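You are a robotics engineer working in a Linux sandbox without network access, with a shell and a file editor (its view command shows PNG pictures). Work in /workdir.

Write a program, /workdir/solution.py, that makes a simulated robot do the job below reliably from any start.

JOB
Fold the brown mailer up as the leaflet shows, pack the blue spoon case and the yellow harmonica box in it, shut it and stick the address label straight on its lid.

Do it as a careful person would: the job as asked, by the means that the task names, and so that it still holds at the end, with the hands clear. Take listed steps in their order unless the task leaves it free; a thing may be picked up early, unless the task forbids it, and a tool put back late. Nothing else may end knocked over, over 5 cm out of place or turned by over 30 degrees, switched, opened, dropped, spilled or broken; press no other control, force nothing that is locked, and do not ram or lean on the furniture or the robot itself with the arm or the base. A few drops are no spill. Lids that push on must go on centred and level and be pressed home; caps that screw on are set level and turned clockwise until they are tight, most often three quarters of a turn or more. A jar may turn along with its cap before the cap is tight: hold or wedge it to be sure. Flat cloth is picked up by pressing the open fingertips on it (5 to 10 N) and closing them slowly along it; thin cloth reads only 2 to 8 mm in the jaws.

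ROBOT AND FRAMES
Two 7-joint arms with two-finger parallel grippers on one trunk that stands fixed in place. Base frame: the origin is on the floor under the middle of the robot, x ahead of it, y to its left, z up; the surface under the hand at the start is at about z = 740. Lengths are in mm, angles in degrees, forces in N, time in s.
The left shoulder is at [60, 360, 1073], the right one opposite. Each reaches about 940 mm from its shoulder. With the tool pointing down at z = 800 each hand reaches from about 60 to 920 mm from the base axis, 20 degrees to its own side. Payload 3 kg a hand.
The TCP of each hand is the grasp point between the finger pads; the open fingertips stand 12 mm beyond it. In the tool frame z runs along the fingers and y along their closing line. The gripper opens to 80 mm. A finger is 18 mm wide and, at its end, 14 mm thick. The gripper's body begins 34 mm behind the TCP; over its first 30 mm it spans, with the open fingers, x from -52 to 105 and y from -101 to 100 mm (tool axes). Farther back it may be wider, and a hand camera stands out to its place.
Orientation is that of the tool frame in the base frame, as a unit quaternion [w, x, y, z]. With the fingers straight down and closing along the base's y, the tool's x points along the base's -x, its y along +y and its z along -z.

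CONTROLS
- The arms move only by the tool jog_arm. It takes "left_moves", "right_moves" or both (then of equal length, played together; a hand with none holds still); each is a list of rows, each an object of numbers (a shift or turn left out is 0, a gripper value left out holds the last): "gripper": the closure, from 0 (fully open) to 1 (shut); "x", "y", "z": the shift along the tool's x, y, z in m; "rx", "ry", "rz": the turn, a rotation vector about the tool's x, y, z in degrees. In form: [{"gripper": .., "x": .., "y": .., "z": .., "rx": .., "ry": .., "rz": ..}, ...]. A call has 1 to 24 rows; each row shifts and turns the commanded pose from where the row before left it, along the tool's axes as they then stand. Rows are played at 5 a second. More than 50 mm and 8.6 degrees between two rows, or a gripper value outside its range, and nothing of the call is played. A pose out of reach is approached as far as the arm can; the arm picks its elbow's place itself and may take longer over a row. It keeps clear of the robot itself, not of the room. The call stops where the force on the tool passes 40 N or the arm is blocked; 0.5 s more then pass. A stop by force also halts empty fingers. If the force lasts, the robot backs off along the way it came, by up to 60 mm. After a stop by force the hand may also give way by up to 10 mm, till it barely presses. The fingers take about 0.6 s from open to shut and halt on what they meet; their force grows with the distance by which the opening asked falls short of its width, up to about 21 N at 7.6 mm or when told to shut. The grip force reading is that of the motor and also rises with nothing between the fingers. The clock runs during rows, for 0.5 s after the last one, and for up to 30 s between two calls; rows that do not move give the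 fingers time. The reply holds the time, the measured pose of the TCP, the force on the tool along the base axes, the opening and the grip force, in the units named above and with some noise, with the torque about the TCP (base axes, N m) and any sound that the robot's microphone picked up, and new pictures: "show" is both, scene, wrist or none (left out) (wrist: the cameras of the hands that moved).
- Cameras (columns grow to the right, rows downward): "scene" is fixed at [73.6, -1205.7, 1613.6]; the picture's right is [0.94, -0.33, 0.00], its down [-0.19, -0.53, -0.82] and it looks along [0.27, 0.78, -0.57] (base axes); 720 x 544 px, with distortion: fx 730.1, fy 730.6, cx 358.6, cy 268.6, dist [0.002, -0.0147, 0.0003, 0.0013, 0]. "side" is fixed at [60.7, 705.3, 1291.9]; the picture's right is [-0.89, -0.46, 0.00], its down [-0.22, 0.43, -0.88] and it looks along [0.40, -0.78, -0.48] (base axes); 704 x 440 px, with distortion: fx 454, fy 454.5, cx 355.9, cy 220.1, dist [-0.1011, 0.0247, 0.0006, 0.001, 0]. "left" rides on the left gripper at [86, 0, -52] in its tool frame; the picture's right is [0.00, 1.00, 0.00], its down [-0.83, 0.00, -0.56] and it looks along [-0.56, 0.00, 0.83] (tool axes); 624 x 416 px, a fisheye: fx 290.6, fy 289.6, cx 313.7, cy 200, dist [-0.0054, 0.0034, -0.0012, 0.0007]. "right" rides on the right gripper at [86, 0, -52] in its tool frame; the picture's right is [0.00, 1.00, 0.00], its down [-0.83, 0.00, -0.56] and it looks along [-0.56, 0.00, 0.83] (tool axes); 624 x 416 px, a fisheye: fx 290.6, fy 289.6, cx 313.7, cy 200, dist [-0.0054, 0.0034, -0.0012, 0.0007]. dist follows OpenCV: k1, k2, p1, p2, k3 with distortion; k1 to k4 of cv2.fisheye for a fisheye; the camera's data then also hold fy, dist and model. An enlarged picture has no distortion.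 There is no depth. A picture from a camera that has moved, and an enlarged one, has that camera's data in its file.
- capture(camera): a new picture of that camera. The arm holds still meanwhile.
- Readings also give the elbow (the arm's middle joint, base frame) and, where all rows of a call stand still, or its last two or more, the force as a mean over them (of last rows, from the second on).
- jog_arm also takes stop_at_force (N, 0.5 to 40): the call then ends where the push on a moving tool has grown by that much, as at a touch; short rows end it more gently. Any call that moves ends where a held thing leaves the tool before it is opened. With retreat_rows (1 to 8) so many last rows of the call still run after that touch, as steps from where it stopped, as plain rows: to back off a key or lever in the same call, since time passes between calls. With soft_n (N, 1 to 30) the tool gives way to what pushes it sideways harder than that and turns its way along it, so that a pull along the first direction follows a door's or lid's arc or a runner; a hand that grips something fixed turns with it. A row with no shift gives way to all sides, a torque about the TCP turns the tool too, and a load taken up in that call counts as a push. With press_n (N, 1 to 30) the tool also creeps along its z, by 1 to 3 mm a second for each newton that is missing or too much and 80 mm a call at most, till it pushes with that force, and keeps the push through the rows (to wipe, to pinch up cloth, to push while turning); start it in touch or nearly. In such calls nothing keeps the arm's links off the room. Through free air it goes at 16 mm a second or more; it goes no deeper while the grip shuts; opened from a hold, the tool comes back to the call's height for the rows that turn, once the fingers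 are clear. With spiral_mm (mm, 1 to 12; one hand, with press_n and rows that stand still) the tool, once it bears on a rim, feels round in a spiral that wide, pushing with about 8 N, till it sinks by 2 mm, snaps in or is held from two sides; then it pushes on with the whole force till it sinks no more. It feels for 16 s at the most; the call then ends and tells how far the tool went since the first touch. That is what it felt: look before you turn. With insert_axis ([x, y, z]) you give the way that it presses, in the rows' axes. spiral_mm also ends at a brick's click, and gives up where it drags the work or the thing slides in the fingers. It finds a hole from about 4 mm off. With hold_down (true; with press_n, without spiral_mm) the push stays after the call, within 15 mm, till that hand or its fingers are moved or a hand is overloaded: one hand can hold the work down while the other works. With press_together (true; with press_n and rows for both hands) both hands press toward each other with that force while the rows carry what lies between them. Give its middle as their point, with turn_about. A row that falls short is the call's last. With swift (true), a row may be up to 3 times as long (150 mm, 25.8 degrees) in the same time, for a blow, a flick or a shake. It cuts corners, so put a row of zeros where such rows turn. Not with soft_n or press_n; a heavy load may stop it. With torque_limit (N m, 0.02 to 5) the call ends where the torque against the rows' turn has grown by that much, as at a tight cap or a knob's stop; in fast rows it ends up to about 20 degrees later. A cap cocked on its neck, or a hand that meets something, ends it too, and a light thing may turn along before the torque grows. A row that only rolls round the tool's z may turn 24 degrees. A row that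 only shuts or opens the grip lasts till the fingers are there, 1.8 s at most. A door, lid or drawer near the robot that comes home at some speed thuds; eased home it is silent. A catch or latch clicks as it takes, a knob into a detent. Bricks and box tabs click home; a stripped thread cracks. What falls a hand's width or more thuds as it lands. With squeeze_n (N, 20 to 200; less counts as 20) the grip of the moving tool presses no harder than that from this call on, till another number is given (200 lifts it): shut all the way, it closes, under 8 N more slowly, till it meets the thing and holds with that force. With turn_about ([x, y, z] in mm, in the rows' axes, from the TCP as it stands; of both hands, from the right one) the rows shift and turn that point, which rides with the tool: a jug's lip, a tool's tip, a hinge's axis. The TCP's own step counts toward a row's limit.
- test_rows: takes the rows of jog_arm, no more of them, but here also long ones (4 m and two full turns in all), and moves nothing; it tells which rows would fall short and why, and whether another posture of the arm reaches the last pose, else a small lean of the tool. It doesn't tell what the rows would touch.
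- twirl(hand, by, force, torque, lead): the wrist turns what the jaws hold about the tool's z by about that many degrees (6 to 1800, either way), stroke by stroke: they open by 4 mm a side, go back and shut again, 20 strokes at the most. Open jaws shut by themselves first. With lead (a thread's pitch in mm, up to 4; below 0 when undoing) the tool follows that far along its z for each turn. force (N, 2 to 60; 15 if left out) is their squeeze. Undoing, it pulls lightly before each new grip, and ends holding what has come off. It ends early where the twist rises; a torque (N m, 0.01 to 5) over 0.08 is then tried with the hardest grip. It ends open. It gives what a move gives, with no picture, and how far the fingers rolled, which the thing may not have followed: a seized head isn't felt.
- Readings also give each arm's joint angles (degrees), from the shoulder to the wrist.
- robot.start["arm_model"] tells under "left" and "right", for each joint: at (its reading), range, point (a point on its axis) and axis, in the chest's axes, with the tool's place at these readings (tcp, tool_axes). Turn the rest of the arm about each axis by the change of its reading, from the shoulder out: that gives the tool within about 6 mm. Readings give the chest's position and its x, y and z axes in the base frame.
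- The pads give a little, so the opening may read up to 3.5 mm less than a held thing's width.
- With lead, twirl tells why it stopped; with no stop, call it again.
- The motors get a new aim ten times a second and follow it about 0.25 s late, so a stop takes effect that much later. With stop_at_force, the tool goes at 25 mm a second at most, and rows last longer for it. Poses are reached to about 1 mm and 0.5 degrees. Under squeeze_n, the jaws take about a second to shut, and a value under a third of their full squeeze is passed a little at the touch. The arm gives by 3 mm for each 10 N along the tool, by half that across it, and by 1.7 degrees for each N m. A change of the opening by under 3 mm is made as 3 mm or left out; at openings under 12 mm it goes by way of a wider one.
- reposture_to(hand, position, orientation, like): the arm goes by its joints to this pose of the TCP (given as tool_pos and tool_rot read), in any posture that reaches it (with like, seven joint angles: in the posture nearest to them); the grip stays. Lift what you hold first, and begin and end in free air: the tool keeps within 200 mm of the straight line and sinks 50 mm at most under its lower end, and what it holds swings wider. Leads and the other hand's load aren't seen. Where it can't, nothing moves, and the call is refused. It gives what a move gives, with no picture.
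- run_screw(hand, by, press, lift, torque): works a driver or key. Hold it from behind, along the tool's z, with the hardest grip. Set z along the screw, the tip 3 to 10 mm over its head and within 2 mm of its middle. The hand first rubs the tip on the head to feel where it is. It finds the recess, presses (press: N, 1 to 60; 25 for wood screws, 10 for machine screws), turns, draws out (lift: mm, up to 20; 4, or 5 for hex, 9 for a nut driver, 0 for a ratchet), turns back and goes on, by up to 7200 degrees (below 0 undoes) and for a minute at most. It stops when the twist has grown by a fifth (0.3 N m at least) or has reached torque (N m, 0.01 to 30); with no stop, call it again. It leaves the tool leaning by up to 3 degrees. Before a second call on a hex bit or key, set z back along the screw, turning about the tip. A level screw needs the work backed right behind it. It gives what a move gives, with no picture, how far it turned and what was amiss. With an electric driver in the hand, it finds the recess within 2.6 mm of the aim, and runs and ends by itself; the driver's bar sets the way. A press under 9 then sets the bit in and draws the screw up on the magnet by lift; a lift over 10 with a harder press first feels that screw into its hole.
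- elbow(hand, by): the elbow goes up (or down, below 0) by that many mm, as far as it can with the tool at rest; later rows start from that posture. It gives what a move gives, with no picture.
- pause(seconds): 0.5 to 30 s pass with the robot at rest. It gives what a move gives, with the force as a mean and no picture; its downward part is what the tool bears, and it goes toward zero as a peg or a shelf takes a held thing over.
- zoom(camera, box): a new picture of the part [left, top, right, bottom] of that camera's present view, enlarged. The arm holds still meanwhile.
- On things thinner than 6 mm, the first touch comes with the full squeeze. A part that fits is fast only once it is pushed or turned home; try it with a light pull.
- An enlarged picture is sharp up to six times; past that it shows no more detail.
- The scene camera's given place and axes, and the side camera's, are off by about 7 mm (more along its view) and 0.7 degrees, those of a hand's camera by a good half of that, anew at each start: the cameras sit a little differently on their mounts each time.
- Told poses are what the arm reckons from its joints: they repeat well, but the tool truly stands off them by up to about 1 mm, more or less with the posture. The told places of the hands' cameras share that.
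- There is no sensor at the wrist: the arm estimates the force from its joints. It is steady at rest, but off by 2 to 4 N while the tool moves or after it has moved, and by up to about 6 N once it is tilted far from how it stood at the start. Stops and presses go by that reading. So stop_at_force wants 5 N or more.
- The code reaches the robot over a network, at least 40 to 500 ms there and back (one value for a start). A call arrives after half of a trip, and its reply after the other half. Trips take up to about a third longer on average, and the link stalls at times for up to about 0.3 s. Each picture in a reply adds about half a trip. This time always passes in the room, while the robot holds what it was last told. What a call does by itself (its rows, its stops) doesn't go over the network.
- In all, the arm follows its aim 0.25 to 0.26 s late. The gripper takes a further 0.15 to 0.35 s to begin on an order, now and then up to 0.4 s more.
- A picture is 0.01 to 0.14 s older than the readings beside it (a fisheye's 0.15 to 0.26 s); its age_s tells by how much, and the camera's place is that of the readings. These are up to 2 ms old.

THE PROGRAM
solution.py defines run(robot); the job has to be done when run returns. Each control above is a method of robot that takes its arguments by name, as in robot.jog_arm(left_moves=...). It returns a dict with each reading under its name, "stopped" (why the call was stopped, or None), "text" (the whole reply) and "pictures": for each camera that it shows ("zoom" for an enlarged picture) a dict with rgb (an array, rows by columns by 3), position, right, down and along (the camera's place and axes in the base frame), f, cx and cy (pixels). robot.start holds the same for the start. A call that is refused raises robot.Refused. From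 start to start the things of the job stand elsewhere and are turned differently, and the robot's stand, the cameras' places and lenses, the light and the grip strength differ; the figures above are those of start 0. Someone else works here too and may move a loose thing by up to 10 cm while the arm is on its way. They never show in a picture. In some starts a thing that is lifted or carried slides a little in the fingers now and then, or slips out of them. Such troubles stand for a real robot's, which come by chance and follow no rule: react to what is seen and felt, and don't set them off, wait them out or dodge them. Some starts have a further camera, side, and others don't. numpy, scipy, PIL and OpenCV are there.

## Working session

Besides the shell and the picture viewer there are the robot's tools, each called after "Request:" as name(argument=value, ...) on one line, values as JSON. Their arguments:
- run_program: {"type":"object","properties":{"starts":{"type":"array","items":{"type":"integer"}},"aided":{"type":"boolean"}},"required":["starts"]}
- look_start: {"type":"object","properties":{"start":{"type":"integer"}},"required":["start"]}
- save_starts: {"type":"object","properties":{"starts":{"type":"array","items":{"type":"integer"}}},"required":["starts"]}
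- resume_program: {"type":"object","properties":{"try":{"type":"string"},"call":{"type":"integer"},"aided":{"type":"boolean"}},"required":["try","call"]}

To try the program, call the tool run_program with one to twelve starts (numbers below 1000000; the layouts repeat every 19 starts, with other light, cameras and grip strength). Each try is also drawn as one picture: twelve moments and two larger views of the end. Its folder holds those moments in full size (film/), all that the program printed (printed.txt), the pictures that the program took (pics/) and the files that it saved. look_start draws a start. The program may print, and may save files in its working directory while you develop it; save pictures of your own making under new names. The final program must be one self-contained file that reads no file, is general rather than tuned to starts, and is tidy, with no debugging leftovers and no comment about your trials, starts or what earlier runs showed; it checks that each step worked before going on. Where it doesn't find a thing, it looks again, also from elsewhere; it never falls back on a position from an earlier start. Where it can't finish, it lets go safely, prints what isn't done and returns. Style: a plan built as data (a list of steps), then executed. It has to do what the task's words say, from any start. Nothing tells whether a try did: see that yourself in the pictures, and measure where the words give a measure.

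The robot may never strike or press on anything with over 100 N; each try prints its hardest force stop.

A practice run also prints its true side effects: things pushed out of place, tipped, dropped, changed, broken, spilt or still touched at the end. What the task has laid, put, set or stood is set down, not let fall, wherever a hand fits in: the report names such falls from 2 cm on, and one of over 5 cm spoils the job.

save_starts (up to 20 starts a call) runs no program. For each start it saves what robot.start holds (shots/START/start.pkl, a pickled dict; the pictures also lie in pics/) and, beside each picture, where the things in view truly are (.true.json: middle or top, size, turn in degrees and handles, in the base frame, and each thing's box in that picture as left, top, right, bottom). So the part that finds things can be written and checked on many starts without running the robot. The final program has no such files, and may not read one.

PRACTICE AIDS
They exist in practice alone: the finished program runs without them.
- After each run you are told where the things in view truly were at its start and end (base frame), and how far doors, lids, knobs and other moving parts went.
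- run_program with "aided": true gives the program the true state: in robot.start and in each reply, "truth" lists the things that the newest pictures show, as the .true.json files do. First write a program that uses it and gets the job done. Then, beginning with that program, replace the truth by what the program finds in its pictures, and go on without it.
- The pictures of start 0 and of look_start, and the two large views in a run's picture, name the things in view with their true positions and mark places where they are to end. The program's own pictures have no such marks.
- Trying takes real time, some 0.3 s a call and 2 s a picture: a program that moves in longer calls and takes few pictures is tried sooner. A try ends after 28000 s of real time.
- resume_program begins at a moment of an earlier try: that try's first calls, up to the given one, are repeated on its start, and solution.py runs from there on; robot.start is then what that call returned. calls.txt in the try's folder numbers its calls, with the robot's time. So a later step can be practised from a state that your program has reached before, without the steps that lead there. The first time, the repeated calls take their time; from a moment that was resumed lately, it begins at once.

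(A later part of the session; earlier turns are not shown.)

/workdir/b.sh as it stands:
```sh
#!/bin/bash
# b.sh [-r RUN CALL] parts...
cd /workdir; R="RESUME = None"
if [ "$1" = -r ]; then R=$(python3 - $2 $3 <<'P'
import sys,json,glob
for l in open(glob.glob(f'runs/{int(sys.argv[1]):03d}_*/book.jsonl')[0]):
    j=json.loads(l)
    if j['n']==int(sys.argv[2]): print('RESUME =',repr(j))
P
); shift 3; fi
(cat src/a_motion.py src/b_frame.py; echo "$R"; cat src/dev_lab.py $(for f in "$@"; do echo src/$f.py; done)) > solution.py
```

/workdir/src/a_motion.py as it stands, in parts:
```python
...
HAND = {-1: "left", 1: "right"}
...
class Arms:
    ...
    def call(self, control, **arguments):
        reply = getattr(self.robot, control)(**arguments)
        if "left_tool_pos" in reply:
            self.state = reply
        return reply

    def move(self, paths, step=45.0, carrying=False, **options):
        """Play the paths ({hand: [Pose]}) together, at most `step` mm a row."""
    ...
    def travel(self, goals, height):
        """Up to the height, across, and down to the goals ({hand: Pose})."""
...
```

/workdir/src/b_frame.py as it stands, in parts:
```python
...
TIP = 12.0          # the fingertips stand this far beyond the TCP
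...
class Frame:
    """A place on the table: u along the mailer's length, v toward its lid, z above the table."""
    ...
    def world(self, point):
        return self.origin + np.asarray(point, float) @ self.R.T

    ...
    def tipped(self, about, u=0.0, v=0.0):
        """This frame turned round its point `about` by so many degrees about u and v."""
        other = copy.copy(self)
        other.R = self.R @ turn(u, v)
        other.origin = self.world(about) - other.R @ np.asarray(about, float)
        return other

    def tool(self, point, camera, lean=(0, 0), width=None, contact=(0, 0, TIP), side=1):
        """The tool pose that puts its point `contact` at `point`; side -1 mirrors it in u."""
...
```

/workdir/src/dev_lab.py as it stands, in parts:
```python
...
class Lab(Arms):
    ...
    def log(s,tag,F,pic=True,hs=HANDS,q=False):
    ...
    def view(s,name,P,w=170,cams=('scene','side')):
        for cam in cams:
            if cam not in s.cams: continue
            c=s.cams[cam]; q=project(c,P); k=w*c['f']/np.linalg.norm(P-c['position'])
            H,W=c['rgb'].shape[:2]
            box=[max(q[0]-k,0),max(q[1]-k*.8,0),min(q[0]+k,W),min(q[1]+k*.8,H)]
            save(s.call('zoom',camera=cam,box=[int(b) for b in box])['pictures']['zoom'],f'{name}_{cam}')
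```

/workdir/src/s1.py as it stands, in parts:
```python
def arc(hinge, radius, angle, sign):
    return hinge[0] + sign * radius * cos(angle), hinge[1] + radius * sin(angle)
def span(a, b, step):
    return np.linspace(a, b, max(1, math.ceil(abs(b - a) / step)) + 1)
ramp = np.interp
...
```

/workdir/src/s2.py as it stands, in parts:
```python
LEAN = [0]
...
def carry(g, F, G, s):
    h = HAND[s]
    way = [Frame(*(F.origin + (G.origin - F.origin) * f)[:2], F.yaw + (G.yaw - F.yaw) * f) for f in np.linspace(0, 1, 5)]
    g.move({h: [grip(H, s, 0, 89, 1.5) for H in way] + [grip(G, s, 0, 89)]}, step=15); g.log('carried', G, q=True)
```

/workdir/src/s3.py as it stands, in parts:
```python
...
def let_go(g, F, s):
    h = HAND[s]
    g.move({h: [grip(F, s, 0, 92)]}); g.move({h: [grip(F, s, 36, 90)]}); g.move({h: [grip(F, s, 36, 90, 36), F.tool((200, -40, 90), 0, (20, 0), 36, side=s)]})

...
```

Request:
resume_program(try="055_start10", call=176, aided=true)

```text
start 10: the program ran to its end; ended at 374 s after 54 calls; force stops 0; side effects: sold box front is still touched; picture: runs/056_start10/film.png
truly, at the start (base frame, mm): brown mailer middle [423.0, 22.0, 741.0], turned -108.0 degrees; blue spoon case middle [384.0, 392.0, 756.0], turned -146.0 degrees; brown mailer inside top [426.0, 20.0, 743.0], turned -108.0 degrees; yellow harmonica box middle [429.0, 317.0, 757.0], turned -153.0 degrees; address label middle [398.0, -409.0, 815.0], turned -118.0 degrees; sold tray middle [406.0, 354.0, 745.0], turned -149.0 degrees; mailer leaflet middle [856.0, -1.0, 873.0], turned -94.0 degrees; brown mailer tuck flap middle [683.0, -63.0, 741.0], turned to -0.0 degrees (shut 90.0, open 0.0); brown mailer right lid wing middle [566.0,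 -144.0, 741.0], turned to 0.0 degrees (shut 90.0, open 0.0); brown mailer left inner wall middle [484.0, 210.0, 741.0], turned to 0.0 degrees (shut 90.0, open 0.0); brown mailer lid middle [599.0, -35.0, 741.0], turned to 0.0 degrees (shut 90.0, open 0.0); brown mailer left wall top middle [474.0, 179.0, 741.0], turned to 0.0 degrees (shut 90.0, open 0.0); brown mailer left outer wall middle [463.0, 148.0, 741.0], turned to 0.0 degrees (shut 90.0, open 0.0); brown mailer left front ear middle [374.0, 172.0, 741.0], turned to -0.0 degrees (shut 90.0, open 0.0); brown mailer right back ear middle [471.0, -129.0, 741.0], turned to 0.0 degrees (shut 90.0, open 0.0); brown mailer back wall middle [512.0, -7.0, 741.0], turned to -0.0 degrees (shut 90.0, open 0.0)
truly, at the end (base frame, mm): brown mailer middle [518.0, 3.0, 742.0], turned -90.0 degrees; blue spoon case middle [384.0, 392.0, 756.0], turned -146.0 degrees; brown mailer inside top [522.0, 3.0, 743.0], turned -90.0 degrees; yellow harmonica box middle [429.0, 317.0, 757.0], turned -153.0 degrees; address label middle [398.0, -409.0, 815.0], turned -118.0 degrees; brown mailer right front ear middle [482.0, -98.0, 770.0], turned to 89.6 degrees (shut 90.0, open 0.0); brown mailer left wall top middle [518.0, 103.0, 801.0], turned to 89.3 degrees (shut 90.0, open 0.0); brown mailer right inner wall middle [518.0, -94.0, 772.0], turned to 97.5 degrees (shut 90.0, open 0.0); brown mailer right wall top middle [518.0, -98.0, 801.0], turned to 81.7 degrees (shut 90.0, open 0.0); brown mailer left front ear middle [482.0, 103.0, 770.0], turned to 89.6 degrees (shut 90.0, open 0.0); brown mailer right outer wall middle [518.0, -101.0, 771.0], turned to 89.6 degrees (shut 90.0, open 0.0); brown mailer left inner wall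 middle [518.0, 99.0, 772.0], turned to 90.0 degrees (shut 90.0, open 0.0); brown mailer left outer wall middle [518.0, 106.0, 771.0], turned to 89.5 degrees (shut 90.0, open 0.0); brown mailer front wall middle [454.0, 2.0, 771.0], turned to 89.2 degrees (shut 90.0, open 0.0); brown mailer left back ear middle [554.0, 103.0, 770.0], turned to 89.6 degrees (shut 90.0, open 0.0); brown mailer left lid wing middle [593.0, 117.0, 864.0], turned to 0.0 degrees (shut 90.0, open 0.0)
truly, parts that move: brown mailer tuck flap turns from 90 (shut) to 0 (open) degrees: -0 at the start, -0 to -0 on the way, -0 at the end; brown mailer right lid wing turns from 90 (shut) to 0 (open) degrees: 0 at the start, -1.4 to 0 on the way, -1.4 at the end; brown mailer left inner wall turns from 90 (shut) to 0 (open) degrees: 0 at the start, 0 to 103.4 on the way, 90 at the end; brown mailer lid turns from 90 (shut) to 0 (open) degrees: 0 at the start, 0 to 0 on the way, 0 at the end; brown mailer left wall top turns from 90 (shut) to 0 (open) degrees: 0 at the start, 0 to 98.8 on the way, 89.3 at the end; brown mailer left outer wall turns from 90 (shut) to 0 (open) degrees: 0 at the start, 0 to 90.4 on the way, 89.5 at the end; brown mailer left front ear turns from 90 (shut) to 0 (open) degrees: -0 at the start, -0 to 90.1 on the way, 89.6 at the end; brown mailer right back ear turns from 90 (shut) to 0 (open) degrees: 0 at the start, 0 to 90 on the way, 89.6 at the end
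[180] seated  L[-170.6 -10.3 141.4] F[0 -1 1] w0 R[98.3 -23.1 28.8] F[-1 -4 16] w16 box[-1 -1 1] -90 0 riwal=98
[184] done   L[-170.3 -10.3 141.3] F[1 -1 1] w0 R[99.5 -23.8 103. ] F[0 0 1] w26 box[-1 -1 1] -90 0 rwtop=82
[189] pinch  L[-170.6  -9.9 141.1] F[-1 -1 1] w0 q[59  9 -32 146 51 17 -51] R[75.5 -64.7 47.8] F[1 0 3] w3 q[17 24 17 142  7  9 -64] box[-1 0 2] -90 0 fwal=89
[194] rolled  L[-254.7 -23.4 100.1] F[0 -1 1] w0 q[39  12 -29 144  61  36 -133] R[96.9 -65.2 55.2] F[1 1 0] w3 q[-34 42 56 149 11 -4 -89] box[9 -1 43] -90 24 lowal=8
[198] scooped L[-166.1 -23.8  96.6] F[-1 -1 0] w0 R[75.1 -64.5 48.4] F[1 0 2] w3 box[-1 0 2] -90 0 liwal=6 lwtop=7 lowal=56
[202] open   L[-110.5 -24.3  88.8] F[2 -4 3] w60 R[75. -64.6 48.3] F[-2 2 4] w3 box[-1 0 1] -90 0 liwal=13 lwtop=29 lowal=90
[205] 180   L[-92.2 -24.2 60.4] F[-1 0 2] w57 R[75.3 -64.6 48.2] F[1 1 3] w3 box[-1 0 2] -90 0 liwal=10 lwtop=77
[208] 210   L[-91.6 -23.7 46.7] F[1 -2 5] w48 R[74.9 -64.5 48.2] F[-1 1 3] w3 box[-1 0 1] -90 0 liwal=21 lwtop=99 lowal=88
[211] 240   L[-90.6 -24.3 32.7] F[1 0 2] w36 R[74.8 -64.7 48.2] F[0 1 1] w3 box[-1 0 2] -90 0 liwal=50 lbear=90
[214] 260   L[-95.4 -23.6 32.6] F[4 0 6] w21 R[74.7 -64.6 48.1] F[-2 -2 3] w3 box[-1 0 1] -90 0 liwal=76 lwtop=88
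[217] shut   L[-98. -23.4 33.2] F[-1 -1 9] w14 R[74.7 -64.6 48.1] F[-2 0 0] w3 box[-1 0 1] -90 0 liwal=103 lwtop=70 lowal=90
  TEXT[218] heard: click, click
[220] 11    L[-99.3 -22.8 31.1] F[-3 -4 21] w10 R[75.6 -64.6 48.1] F[2 0 1] w3 box[0 0 1] -90 0 liwal=99 lwtop=82
[224] seated  L[-97.9 -24.1 28.6] F[0 -6 15] w16 R[74.9 -64.5 48. ] F[-2 3 1] w3 box[-1 0 1] -90 0 liwal=90 lwtop=89
[228] done   L[-99.6 -24.5 102.2] F[1 0 -1] w26 R[75.2 -64.5 48.1] F[0 2 2] w3 box[-1 0 2] -90 0 lowal=90
```

```bash
cd /workdir && cat > src/s4.py <<'P'

TOP = 60.4
def lid(F, e):
    return F.tipped((0, 64, TOP), u=e)

def tuck_grip(F, s, e, up, width=0, dz=0):
    return lid(F, e).tipped((0, 188.7, TOP), u=up - e - 90).tool((52, 188.7, TOP + 36 + dz), 0, (8, 0), width, (0, 0, 0), s)

def lid_back(g, F, s):
    h = HAND[s]
    g.travel({h: tuck_grip(F, s, 76, 78, 70, 42)}, 1020); g.call('elbow', hand=h, by=200)
    g.move({h: [tuck_grip(F, s, 76, 78, 70)]}, step=15); g.move({h: [tuck_grip(F, s, 76, 78)]}); g.log('tuck', F, q=True)
    way = lambda a, b: [tuck_grip(F, s, e, ramp(e, [0, 76], [92, 78])) for e in span(a, b, 6)]
    g.move({h: way(76, 20)}); g.log('20', F)
    g.move({h: way(20, -22)}); g.call('pause', seconds=2); g.log('-22', F, q=True)
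    g.move({h: way(-22, 5)}); g.log('5', F)

def wing(g, F, s):
    h = HAND[s]; L = lid(F, 5)
    P = lambda u, n, lean: L.tool((u, 64 + 78, TOP + n), 0, (lean, 0), 0, (-9, 0, TIP), s)
    g.travel({h: P(160, 30, 35)}, 870); g.call('elbow', hand=h, by=200)
    g.move({h: [P(155, -22, 35), P(128, -22, 35)]}, step=12); g.log('below', F, q=True)
    g.move({h: [P(127, 0, 35), P(122, 26, 35)]}, step=6); g.log('45', F)
    A = lambda a: P(*arc((92, 0), 39, a, 1), ramp(a, [45, 110, 160], [35, 25, 5]))
    g.move({h: [A(a) for a in span(45, 120, 10)]}); g.log('120', F)
    g.move({h: [A(a) for a in span(120, 160, 8)]}); g.call('pause', seconds=3); g.log('160', F, q=True)
    g.view(f'w{s}', F.world((s * 60, 140, 80)), 180)
    g.move({h: [A(a) for a in span(150, 70, 10)] + [P(160, 80, 25)]}); g.log('free', F)

def tuck_swap(g, F, s):
    h, o = HAND[s], HAND[-s]
    g.move({o: [tuck_grip(F, -s, e, 92) for e in span(5, 25, 5)]})
    g.move({o: [tuck_grip(F, -s, 25, 92, 50)]}); g.move({o: [tuck_grip(F, -s, 25, 92, 50, 50), F.tool((200, 140, 170), 0, (20, 0), 0, side=-s)]}); g.log('loose', F)
    g.travel({h: tuck_grip(F, s, 25, 92, 60, 50)}, 950)
    g.move({h: [tuck_grip(F, s, 25, 92, 60)]}, step=15); g.move({h: [tuck_grip(F, s, 25, 92)]})
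    g.move({h: [tuck_grip(F, s, e, 90) for e in span(25, 5, 5)]}); g.log('tuck', F, q=True)
P
cat > src/t6.py <<'P'
def run(robot):
    g = Lab(robot); F = Frame(518, 2, -90); LEAN[0] = 10
    G = Frame(470, 0, -90); g.move({'left': [F.tool((190, -24, 130), -60, (10, 0), 0, side=-1)]}); carry(g, F, G, 1)
    lid_back(g, G, -1); let_go(g, G, 1); g.log('let go', G); wing(g, G, 1); tuck_swap(g, G, 1); wing(g, G, -1)
P
./b.sh -r 56 226 s1 s2 s3 s4 t6; tail -5 runs/056_start10/calls.txt
```

```text
226 370.9 s jog_arm
227 371.3 s capture
228 371.9 s capture
229 372.4 s zoom
230 373.2 s zoom
```

Request:
resume_program(try="056_start10", call=226, aided=true)

```text
start 10: the program ran to its end; ended at 481 s after 76 calls; force stops 0; side effects: sold box flap is still touched; picture: runs/057_start10/film.png
truly, at the start (base frame, mm): brown mailer middle [423.0, 22.0, 741.0], turned -108.0 degrees; blue spoon case middle [384.0, 392.0, 756.0], turned -146.0 degrees; brown mailer inside top [426.0, 20.0, 743.0], turned -108.0 degrees; yellow harmonica box middle [429.0, 317.0, 757.0], turned -153.0 degrees; address label middle [398.0, -409.0, 815.0], turned -118.0 degrees; sold tray middle [406.0, 354.0, 745.0], turned -149.0 degrees; mailer leaflet middle [856.0, -1.0, 873.0], turned -94.0 degrees; brown mailer tuck flap middle [683.0, -63.0, 741.0], turned to -0.0 degrees (shut 90.0, open 0.0); brown mailer right lid wing middle [566.0, -144.0, 741.0], turned to 0.0 degrees (shut 90.0, open 0.0); brown mailer left inner wall middle [484.0, 210.0, 741.0], turned to 0.0 degrees (shut 90.0, open 0.0); brown mailer lid middle [599.0, -35.0, 741.0], turned to 0.0 degrees (shut 90.0, open 0.0); brown mailer left wall top middle [474.0, 179.0, 741.0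], turned to 0.0 degrees (shut 90.0, open 0.0); brown mailer left outer wall middle [463.0, 148.0, 741.0], turned to 0.0 degrees (shut 90.0, open 0.0); brown mailer left front ear middle [374.0, 172.0, 741.0], turned to -0.0 degrees (shut 90.0, open 0.0); brown mailer right back ear middle [471.0, -129.0, 741.0], turned to 0.0 degrees (shut 90.0, open 0.0); brown mailer back wall middle [512.0, -7.0, 741.0], turned to -0.0 degrees (shut 90.0, open 0.0)
truly, at the end (base frame, mm): brown mailer middle [458.0, -1.0, 757.0], turned -90.0 degrees; blue spoon case middle [384.0, 392.0, 756.0], turned -146.0 degrees; brown mailer inside top [462.0, -1.0, 758.0], turned -90.0 degrees; yellow harmonica box middle [429.0, 317.0, 757.0], turned -153.0 degrees; address label middle [398.0, -409.0, 815.0], turned -118.0 degrees; brown mailer tuck flap middle [658.0, 0.0, 839.0], turned to 83.2 degrees (shut 90.0, open 0.0); brown mailer right lid wing middle [596.0, -91.0, 828.0], turned to 93.9 degrees (shut 90.0, open 0.0); brown mailer lid middle [596.0, -1.0, 806.0], turned to -69.3 degrees (shut 90.0, open 0.0); brown mailer left lid wing middle [595.0, 89.0, 827.0], turned to 96.9 degrees (shut 90.0, open 0.0); brown mailer back wall middle [527.0, -1.0, 770.0], turned to 90.0 degrees (shut 90.0, open 0.0); brown mailer left wall top middle [472.0, 99.0, 814.0], turned to 89.1 degrees (shut 90.0, open 0.0); brown mailer left back ear middle [498.0, 99.0, 776.0], turned to 89.6 degrees (shut 90.0, open 0.0); brown mailer right back ear middle [499.0, -101.0, 776.0], turned to 89.6 degrees (shut 90.0, open 0.0); brown mailer left outer wall middle [464.0, 102.0, 786.0], turned to 89.5 degrees (shut 90.0, open 0.0); brown mailer left inner wall middle [464.0, 95.0, 786.0],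 turned to 90.2 degrees (shut 90.0, open 0.0); brown mailer right wall top middle [473.0, -101.0, 815.0], turned to 81.2 degrees (shut 90.0, open 0.0)
truly, parts that move: brown mailer tuck flap turns from 90 (shut) to 0 (open) degrees: -0 at the start, -0 to 113.2 on the way, 83.2 at the end; brown mailer right lid wing turns from 90 (shut) to 0 (open) degrees: 0 at the start, -1.4 to 160.3 on the way, 93.9 at the end; brown mailer left inner wall turns from 90 (shut) to 0 (open) degrees: 0 at the start, 0 to 103.4 on the way, 90.2 at the end; brown mailer lid turns from 90 (shut) to 0 (open) degrees: 0 at the start, -111 to 0 on the way, -69.3 at the end; brown mailer left wall top turns from 90 (shut) to 0 (open) degrees: 0 at the start, 0 to 98.8 on the way, 89.1 at the end; brown mailer left outer wall turns from 90 (shut) to 0 (open) degrees: 0 at the start, 0 to 90.4 on the way, 89.5 at the end; brown mailer left front ear turns from 90 (shut) to 0 (open) degrees: -0 at the start, -0 to 90.1 on the way, 89.6 at the end; brown mailer right back ear turns from 90 (shut) to 0 (open) degrees: 0 at the start, 0 to 90 on the way, 89.6 at the end
 24.2 141.8] F[1 1 0] w0 q[64  7 -43 145 31 29 -35] R[75. -64.5 48.3] F[0 1 0] w3 q[19 20 19 150 12  5 -65] box[-1 0 2] -90 0 lowal=90
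[236] tuck   L[-51.2 101.1 216.7] F[2 -1 -1] w3 q[52 21 -27 109 25 62 -77] R[75.2 -64.4 48.2] F[0 0 2] w3 q[20 20 19 150 12  5 -65] box[-1 0 2] -90 0 tfla=1 rlwin=-1 lid=-13 bwal=89
[239] 20    L[-50.9 183.6 141.8] F[-1 2 5] w3 R[75.3 -64.8 48.3] F[1 -1 3] w3 box[0 0 2] -90 0 tfla=66 lid=-67 bwal=88
[243] -22   L[-51.1 179.  50.2] F[-1 1 3] w3 q[44 44 -18 102 34 35 -86] R[75.5 -65.  48.2] F[1 -1 2] w3 q[19 20 19 150 12  5 -65] box[0 -1 2] -90 0 tfla=113 lid=-111 bwal=89 fwal=90
[246] 5    L[-50.8 187.3 107.9] F[-2 1 1] w3 R[75.3 -64.6 48.3] F[1 0 0] w3 box[0 0 2] -90 0 tfla=86 lid=-84
[251] let go  L[-50.5 187.3 107.9] F[-1 0 -2] w3 R[202.8 -39.5 102.8] F[0 1 3] w36 box[0 -4 5] -90 3 lid=-82
[256] below  L[-51.8 187.7 107.5] F[-2 1 0] w3 q[46 39 -22 101 31 41 -84] R[142.1 143.4 50.7] F[2 1 0] w0 q[-4  36  23 120  57  23 -130] box[-1 -9 12] -90 9 lid=-76
[259] 45    L[-50.8 187.1 107.6] F[0 -1 0] w3 R[135.2 139.2 98.4] F[1 2 -1] w0 box[1 -11 15] -90 11 rlwin=44 lid=-74
[262] 120   L[-50.8 187.2 107.3] F[-1 1 1] w2 R[85. 138.7 110.1] F[3 0 2] w0 box[0 -12 16] -90 12 rlwin=122 lid=-72
[266] 160   L[-51. 187.1 107.1] F[1 0 -1] w3 q[46 39 -22 101 30 42 -84] R[64.1 139.8 93.7] F[1 1 2] w0 q[17 31 10 116 -6 27 -59] box[-1 -13 17] -90 14 rlwin=160 lid=-70
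[271] free   L[-50.9 187.2 107.1] F[1 0 1] w3 R[172.1 134.3 154.7] F[-1 1 1] w0 box[0 -14 19] -90 16 tfla=85 rlwin=94 lid=-68
[276] loose  L[-202.3 139.8 180.9] F[1 -1 -1] w0 R[172. 134.3 155.1] F[1 2 2] w0 box[1 -1 1] -90 0 tfla=64 lid=-65
[282] tuck   L[-202.4 139.8 181. ] F[0 0 0] w0 q[38  17 -26 123  40  44 -107] R[50. 188.2 109.2] F[0 0 2] w3 q[2 40 26 101 -15 40 -56] box[1 -7 10] -90 8 tfla=84 lid=-76
[287] below  L[-140.7 143.5  50.2] F[-1 -3 0] w0 q[29  35 -12 117  77  39 -139] R[50.5 188.7 109. ] F[1 1 3] w3 q[2 40 26 101 -15 40 -56] box[1 -8 11] -90 9 lid=-75
[290] 45    L[-134.  138.6  98. ] F[2 -1 0] w0 R[50.1 188.5 109.4] F[1 1 3] w3 box[0 -10 15] -90 10 lid=-74 llwin=43
[293] 120   L[-84.5 138.1 110. ] F[-2 1 0] w0 R[50.6 188.3 108.8] F[3 1 2] w3 box[2 -11 15] -89 11 lid=-73 llwin=125
[297] 160   L[-63.3 139.2 92.5] F[0 0 1] w0 q[41 31 -12 116 18 28 -75] R[50.3 188.1 108.5] F[0 2 2] w3 q[2 40 26 101 -15 40 -56] box[1 -11 15] -90 13 lid=-71 llwin=164
[302] free   L[-170.7 133.6 153.7] F[0 -1 0] w0 R[50.2 188.1 108.9] F[-1 2 2] w3 box[1 -12 17] -90 14 lid=-69 llwin=97
```

```bash
cd /workdir; ls; cat b.sh; wc -l src/* ; cat src/a_motion.py src/b_frame.py src/dev_lab.py
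```

```text
b.sh
dev
pics
rect_leaf.py
runs
shots
solution.py
src
start0
summ.py
#!/bin/bash
# b.sh [-r RUN CALL] parts...
cd /workdir; R="RESUME = None"
if [ "$1" = -r ]; then R=$(python3 - $2 $3 <<'P'
import sys,json,glob
for l in open(glob.glob(f'runs/{int(sys.argv[1]):03d}_*/book.jsonl')[0]):
    j=json.loads(l)
    if j['n']==int(sys.argv[2]): print('RESUME =',repr(j))
P
); shift 3; fi
(cat src/a_motion.py src/b_frame.py; echo "$R"; cat src/dev_lab.py $(for f in "$@"; do echo src/$f.py; done)) > solution.py
  149 src/a_motion.py
   36 src/b_frame.py
   67 src/dev_lab.py
   41 src/s1.py
   35 src/s2.py
   74 src/s3.py
   36 src/s4.py
   43 src/t1.py
   23 src/t2.py
   16 src/t3.py
   77 src/t4.py
   14 src/t5.py
    4 src/t6.py
  615 total
import copy
import math
import re
from collections import namedtuple

import cv2
import numpy as np
from scipy.spatial.transform import Rotation

HANDS = ("left", "right")
SIDE = {"left": -1, "right": 1}
HAND = {-1: "left", 1: "right"}
UP = np.array([0.0, 0.0, 1.0])

Pose = namedtuple("Pose", "p R width")


class Trouble(Exception):
    """A step did not do what it should."""


def sin(deg):
    return np.sin(np.radians(deg))


def cos(deg):
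    return np.cos(np.radians(deg))


def turn(x=0.0, y=0.0, z=0.0):
    """Rotation matrix of a rotation vector given in degrees."""
    return Rotation.from_rotvec([x, y, z], degrees=True).as_matrix()


def turn_of(R):
    return Rotation.from_matrix(R).as_rotvec(degrees=True)


def wrap(deg, period=360.0):
    return (deg + period / 2) % period - period / 2


def attitude(camera, lean=(0.0, 0.0)):
    """Fingers down, hand camera toward the azimuth `camera`, wrist leant along `lean` (degrees)."""
    return turn(-lean[1], lean[0]) @ turn(z=camera) @ np.diag([1.0, -1.0, -1.0])


class Arms:
    """Turns lists of tool poses into jog rows and keeps the commanded poses."""

    def __init__(self, robot):
        self.robot = robot
        self.state = robot.start
        self.aim = {h: self.pose(h) for h in HANDS}

    def pose(self, hand):
        w, x, y, z = self.state[hand + "_tool_rot"]
        return Pose(np.array(self.state[hand + "_tool_pos"], float),
                    Rotation.from_quat([x, y, z, w]).as_matrix(), self.state[hand + "_width"])

    def force(self, hand):
        return np.array(self.state[hand + "_contact_force"], float)

    def call(self, control, **arguments):
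        reply = getattr(self.robot, control)(**arguments)
        if "left_tool_pos" in reply:
            self.state = reply
        return reply

    def move(self, paths, step=45.0, carrying=False, **options):
        """Play the paths ({hand: [Pose]}) together, at most `step` mm a row."""
        stops = {h: [] for h in paths}
        last = dict(self.aim)
        for i in range(max(map(len, paths.values()))):
            goal = {h: path[min(i, len(path) - 1)] for h, path in paths.items()}
            swing = {h: turn_of(last[h].R.T @ g.R) for h, g in goal.items()}
            rows = max(max(np.linalg.norm(g.p - last[h].p) / step, np.linalg.norm(swing[h]) / 8.0)
                       for h, g in goal.items())
            rows = max(1, math.ceil(rows - 1e-6))
            for h, g in goal.items():
                a = last[h]
                stops[h] += [Pose(a.p + (g.p - a.p) * k / rows, a.R @ turn(*swing[h] * k / rows), g.width)
                             for k in range(1, rows + 1)]
                last[h] = g
        done, count, halts = 0, len(next(iter(stops.values()))), 0
        while done < count:
            size = math.ceil((count - done) / math.ceil((count - done) / 24))
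            moves = {h + "_moves": [self.row(h, s) for s in stops[h][done:done + size]] for h in paths}
            reply = self.call("jog_arm", **moves, **options)
            why = reply["stopped"]
            miss = max(np.linalg.norm(self.pose(h).p - self.aim[h].p) for h in paths)
            if why or miss > 16 or "out of reach" in reply["text"]:
                self.settle(paths)
                halts += 1
                lost = why and "left the tool" in why and not carrying
                if lost and halts < 5:      # card that slid off a pad
                    done += int(re.search(r"in row (\d+)", reply["text"]).group(1)) - 1
                    continue
                if why or miss > 16:
                    raise Trouble(why or "an arm fell short of its pose")
            done += size

    def row(self, hand, goal):
        at = self.aim[hand]
        numbers = np.r_[at.R.T @ (goal.p - at.p) / 1000, turn_of(at.R.T @ goal.R)]
        row = dict(zip(("x", "y", "z", "rx", "ry", "rz"), map(float, numbers)))
        if goal.width is not None:
            row["gripper"] = float(np.clip(1 - goal.width / 80, 0, 1))
        self.aim[hand] = goal
        return row

    def settle(self, hands):
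        """After a stop the arms aim where they stand."""
        self.aim.update({h: self.pose(h)._replace(width=None) for h in hands})

    def shifted(self, hand, shift, width=None):
        at = self.aim[hand]
        return Pose(at.p + shift, at.R, width)

    def swing(self, hand, goal, parts=6):
        """A straight path on which the wrist rolls the way that its last joint allows."""
        def split(R):
            axis = np.cross(-UP, R[:, 2])
            size = np.linalg.norm(axis)
            tilt = axis / (size + 1e-12) * math.degrees(math.atan2(size, -R[2, 2]))
            x = turn(*-tilt) @ R[:, 0]
            roll = SIDE[hand] * math.degrees(math.atan2(-x[1], -x[0]))
            return np.r_[tilt, 180 + SIDE[hand] * (wrap(roll - 80) + 80)]
        at = self.aim[hand]
        a, b = split(at.R), split(goal.R)
        path = []
        for f in np.linspace(0, 1, parts + 1)[1:]:
            c = a + (b - a) * f
            path.append(Pose(at.p + (goal.p - at.p) * f, turn(*c[:3]) @ attitude(c[3]), goal.width))
        return path

    def travel(self, goals, height):
        """Up to the height, across, and down to the goals ({hand: Pose})."""
        paths = {}
        for hand, goal in goals.items():
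            at = self.aim[hand]
            top = Pose(np.r_[at.p[:2], max(at.p[2], height)], at.R, None)
            self.aim[hand] = top
            across = self.swing(hand, goal._replace(p=np.r_[goal.p[:2], max(goal.p[2], height)]))
            self.aim[hand] = at
            paths[hand] = [top] + across + [goal]
        self.move(paths)




TABLE = 740.0
TIP = 12.0          # the fingertips stand this far beyond the TCP
BOARD = 2.8


class Frame:
    """A place on the table: u along the mailer's length, v toward its lid, z above the table."""

    def __init__(self, x, y, yaw):
        self.origin = np.array([x, y, TABLE])
        self.yaw = yaw
        self.R = turn(z=yaw)

    def world(self, point):
        return self.origin + np.asarray(point, float) @ self.R.T

    def local(self, point):
        return (point - self.origin) @ self.R

    def tipped(self, about, u=0.0, v=0.0):
        """This frame turned round its point `about` by so many degrees about u and v."""
        other = copy.copy(self)
        other.R = self.R @ turn(u, v)
        other.origin = self.world(about) - other.R @ np.asarray(about, float)
        return other

    def tool(self, point, camera, lean=(0, 0), width=None, contact=(0, 0, TIP), side=1):
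        """The tool pose that puts its point `contact` at `point`; side -1 mirrors it in u."""
        R = attitude(camera, lean)
        p = np.asarray(point, float) - R @ contact
        if side < 0:
            p, R = p * [-1, 1, 1], np.diag([-1, 1, 1]) @ R @ np.diag([1, -1, 1])
        return Pose(self.world(p), self.R @ R, width)

import json
from PIL import Image
np.set_printoptions(precision=1, suppress=True, linewidth=170)
def save(p,name):
    Image.fromarray(p['rgb']).save(name+'.png')
    json.dump({k:(v.tolist() if hasattr(v,'tolist') else v) for k,v in p.items() if k!='rgb'},open(name+'.json','w'))
def project(c,P):
    d=np.asarray(P,float)-np.asarray(c['position'])
    x,y,z=d@np.asarray(c['right']),d@np.asarray(c['down']),d@np.asarray(c['along'])
    k=c.get('dist'); m=c.get('model')
    if m=='fisheye':
        r=np.hypot(x,y)+1e-9; t=np.arctan2(r,z); t2=t*t
        td=t*(1+t2*(k[0]+t2*(k[1]+t2*(k[2]+t2*k[3])))); a,b=x/r*td,y/r*td
    else:
        z=np.maximum(z,1e-3); a,b=x/z,y/z
        if m=='radial':
            r2=np.minimum(a*a+b*b,2); g=1+r2*(k[0]+r2*(k[1]+r2*k[4]))
            a,b=a*g+2*k[2]*a*b+k[3]*(r2+2*a*a),b*g+k[2]*(r2+2*b*b)+2*k[3]*a*b
    return np.stack([c['cx']+c['f']*a,c['cy']+c.get('fy',c['f'])*b],-1)
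class Lab(Arms):
    def __init__(s,robot):
        super().__init__(robot); s.truth={}; s.n=0; s.prev={}; s.cams={}; s.note(robot.start); s.heard=[]; s.book={}
        if RESUME:
            s.n=RESUME['n']; s.truth={**RESUME['truth'],**s.truth}; s.prev=RESUME['prev']; s.F=Frame(*RESUME['F']) if RESUME['F'] else None
            s.aim={h:Pose(np.array(a[0]),np.array(a[1]),None) for h,a in RESUME['aim'].items()}
    def note(s,r):
        s.cams.update(r.get('pictures') or {})
        t=r.get('truth')
        if t:
            if isinstance(t,dict): t=t.get('things',t)
            for x in t: s.truth[x['name']]=x
    def call(s,control,**a):
        r=super().call(control,**a); s.n+=1; s.note(r); s.keep()
        extra=[l for l in r['text'].split('\n') if l.strip() and not l.startswith(('truth','time:','left_','right_','chest ','left joints','right joints','stops so far'))]
        if extra and control not in('capture','zoom','elbow'): print(f'  TEXT[{s.n}]',' | '.join(extra)[:300])
        return r
    F=None
    def keep(s):
        with open('book.jsonl','a') as f:
            f.write(json.dumps({'n':s.n,'truth':s.truth,'prev':s.prev,'F':[*s.F.origin[:2],s.F.yaw] if s.F else None,'aim':{h:[a.p.tolist(),a.R.tolist()] for h,a in s.aim.items()}})+'\n')
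    def look(s):
        for c in ('scene','side'):
            try: s.call('capture',camera=c)
            except s.robot.Refused: pass
    def true_box(s):
        m=s.truth['brown mailer']; return Frame(m['centre'][0],m['centre'][1],m['yaw'])
    def log(s,tag,F,pic=True,hs=HANDS,q=False):
        s.F=F
        if pic is True: s.look()
        elif pic: s.call('capture',camera=pic)
        o=f'[{s.n}] {tag:8s}'
        for h in hs:
            o+=f' {h[0].upper()}{F.local(s.pose(h).p)} F{(F.R.T@s.force(h)).round().astype(int)} w{s.state[h+"_width"]:.0f}'
            if q: o+=f' q{np.round(s.state[h+"_joint angles"]).astype(int)}'
        now={k.replace('brown mailer ',''):v['now'] for k,v in s.truth.items() if 'now' in v}
        m=s.truth.get('brown mailer')
        if m: o+=f" box{F.local(np.array(m['centre'],float)).round().astype(int)} {m['yaw']:.0f} {m.get('tilt')}"
        ab=lambda k:''.join(w[0] if i<len(k.split())-1 else w[:3] for i,w in enumerate(k.split()))
        o+=' '+' '.join(f'{ab(k)}={v:.0f}' for k,v in now.items() if abs(v-s.prev.get(k,0))>.9); s.prev.update({k:v for k,v in now.items() if abs(v-s.prev.get(k,0))>.9})
        print(o.replace('  ',' ').replace('[ ','['))
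    def view(s,name,P,w=170,cams=('scene','side')):
        for cam in cams:
            if cam not in s.cams: continue
            c=s.cams[cam]; q=project(c,P); k=w*c['f']/np.linalg.norm(P-c['position'])
            H,W=c['rgb'].shape[:2]
            box=[max(q[0]-k,0),max(q[1]-k*.8,0),min(q[0]+k,W),min(q[1]+k*.8,H)]
            save(s.call('zoom',camera=cam,box=[int(b) for b in box])['pictures']['zoom'],f'{name}_{cam}')
```

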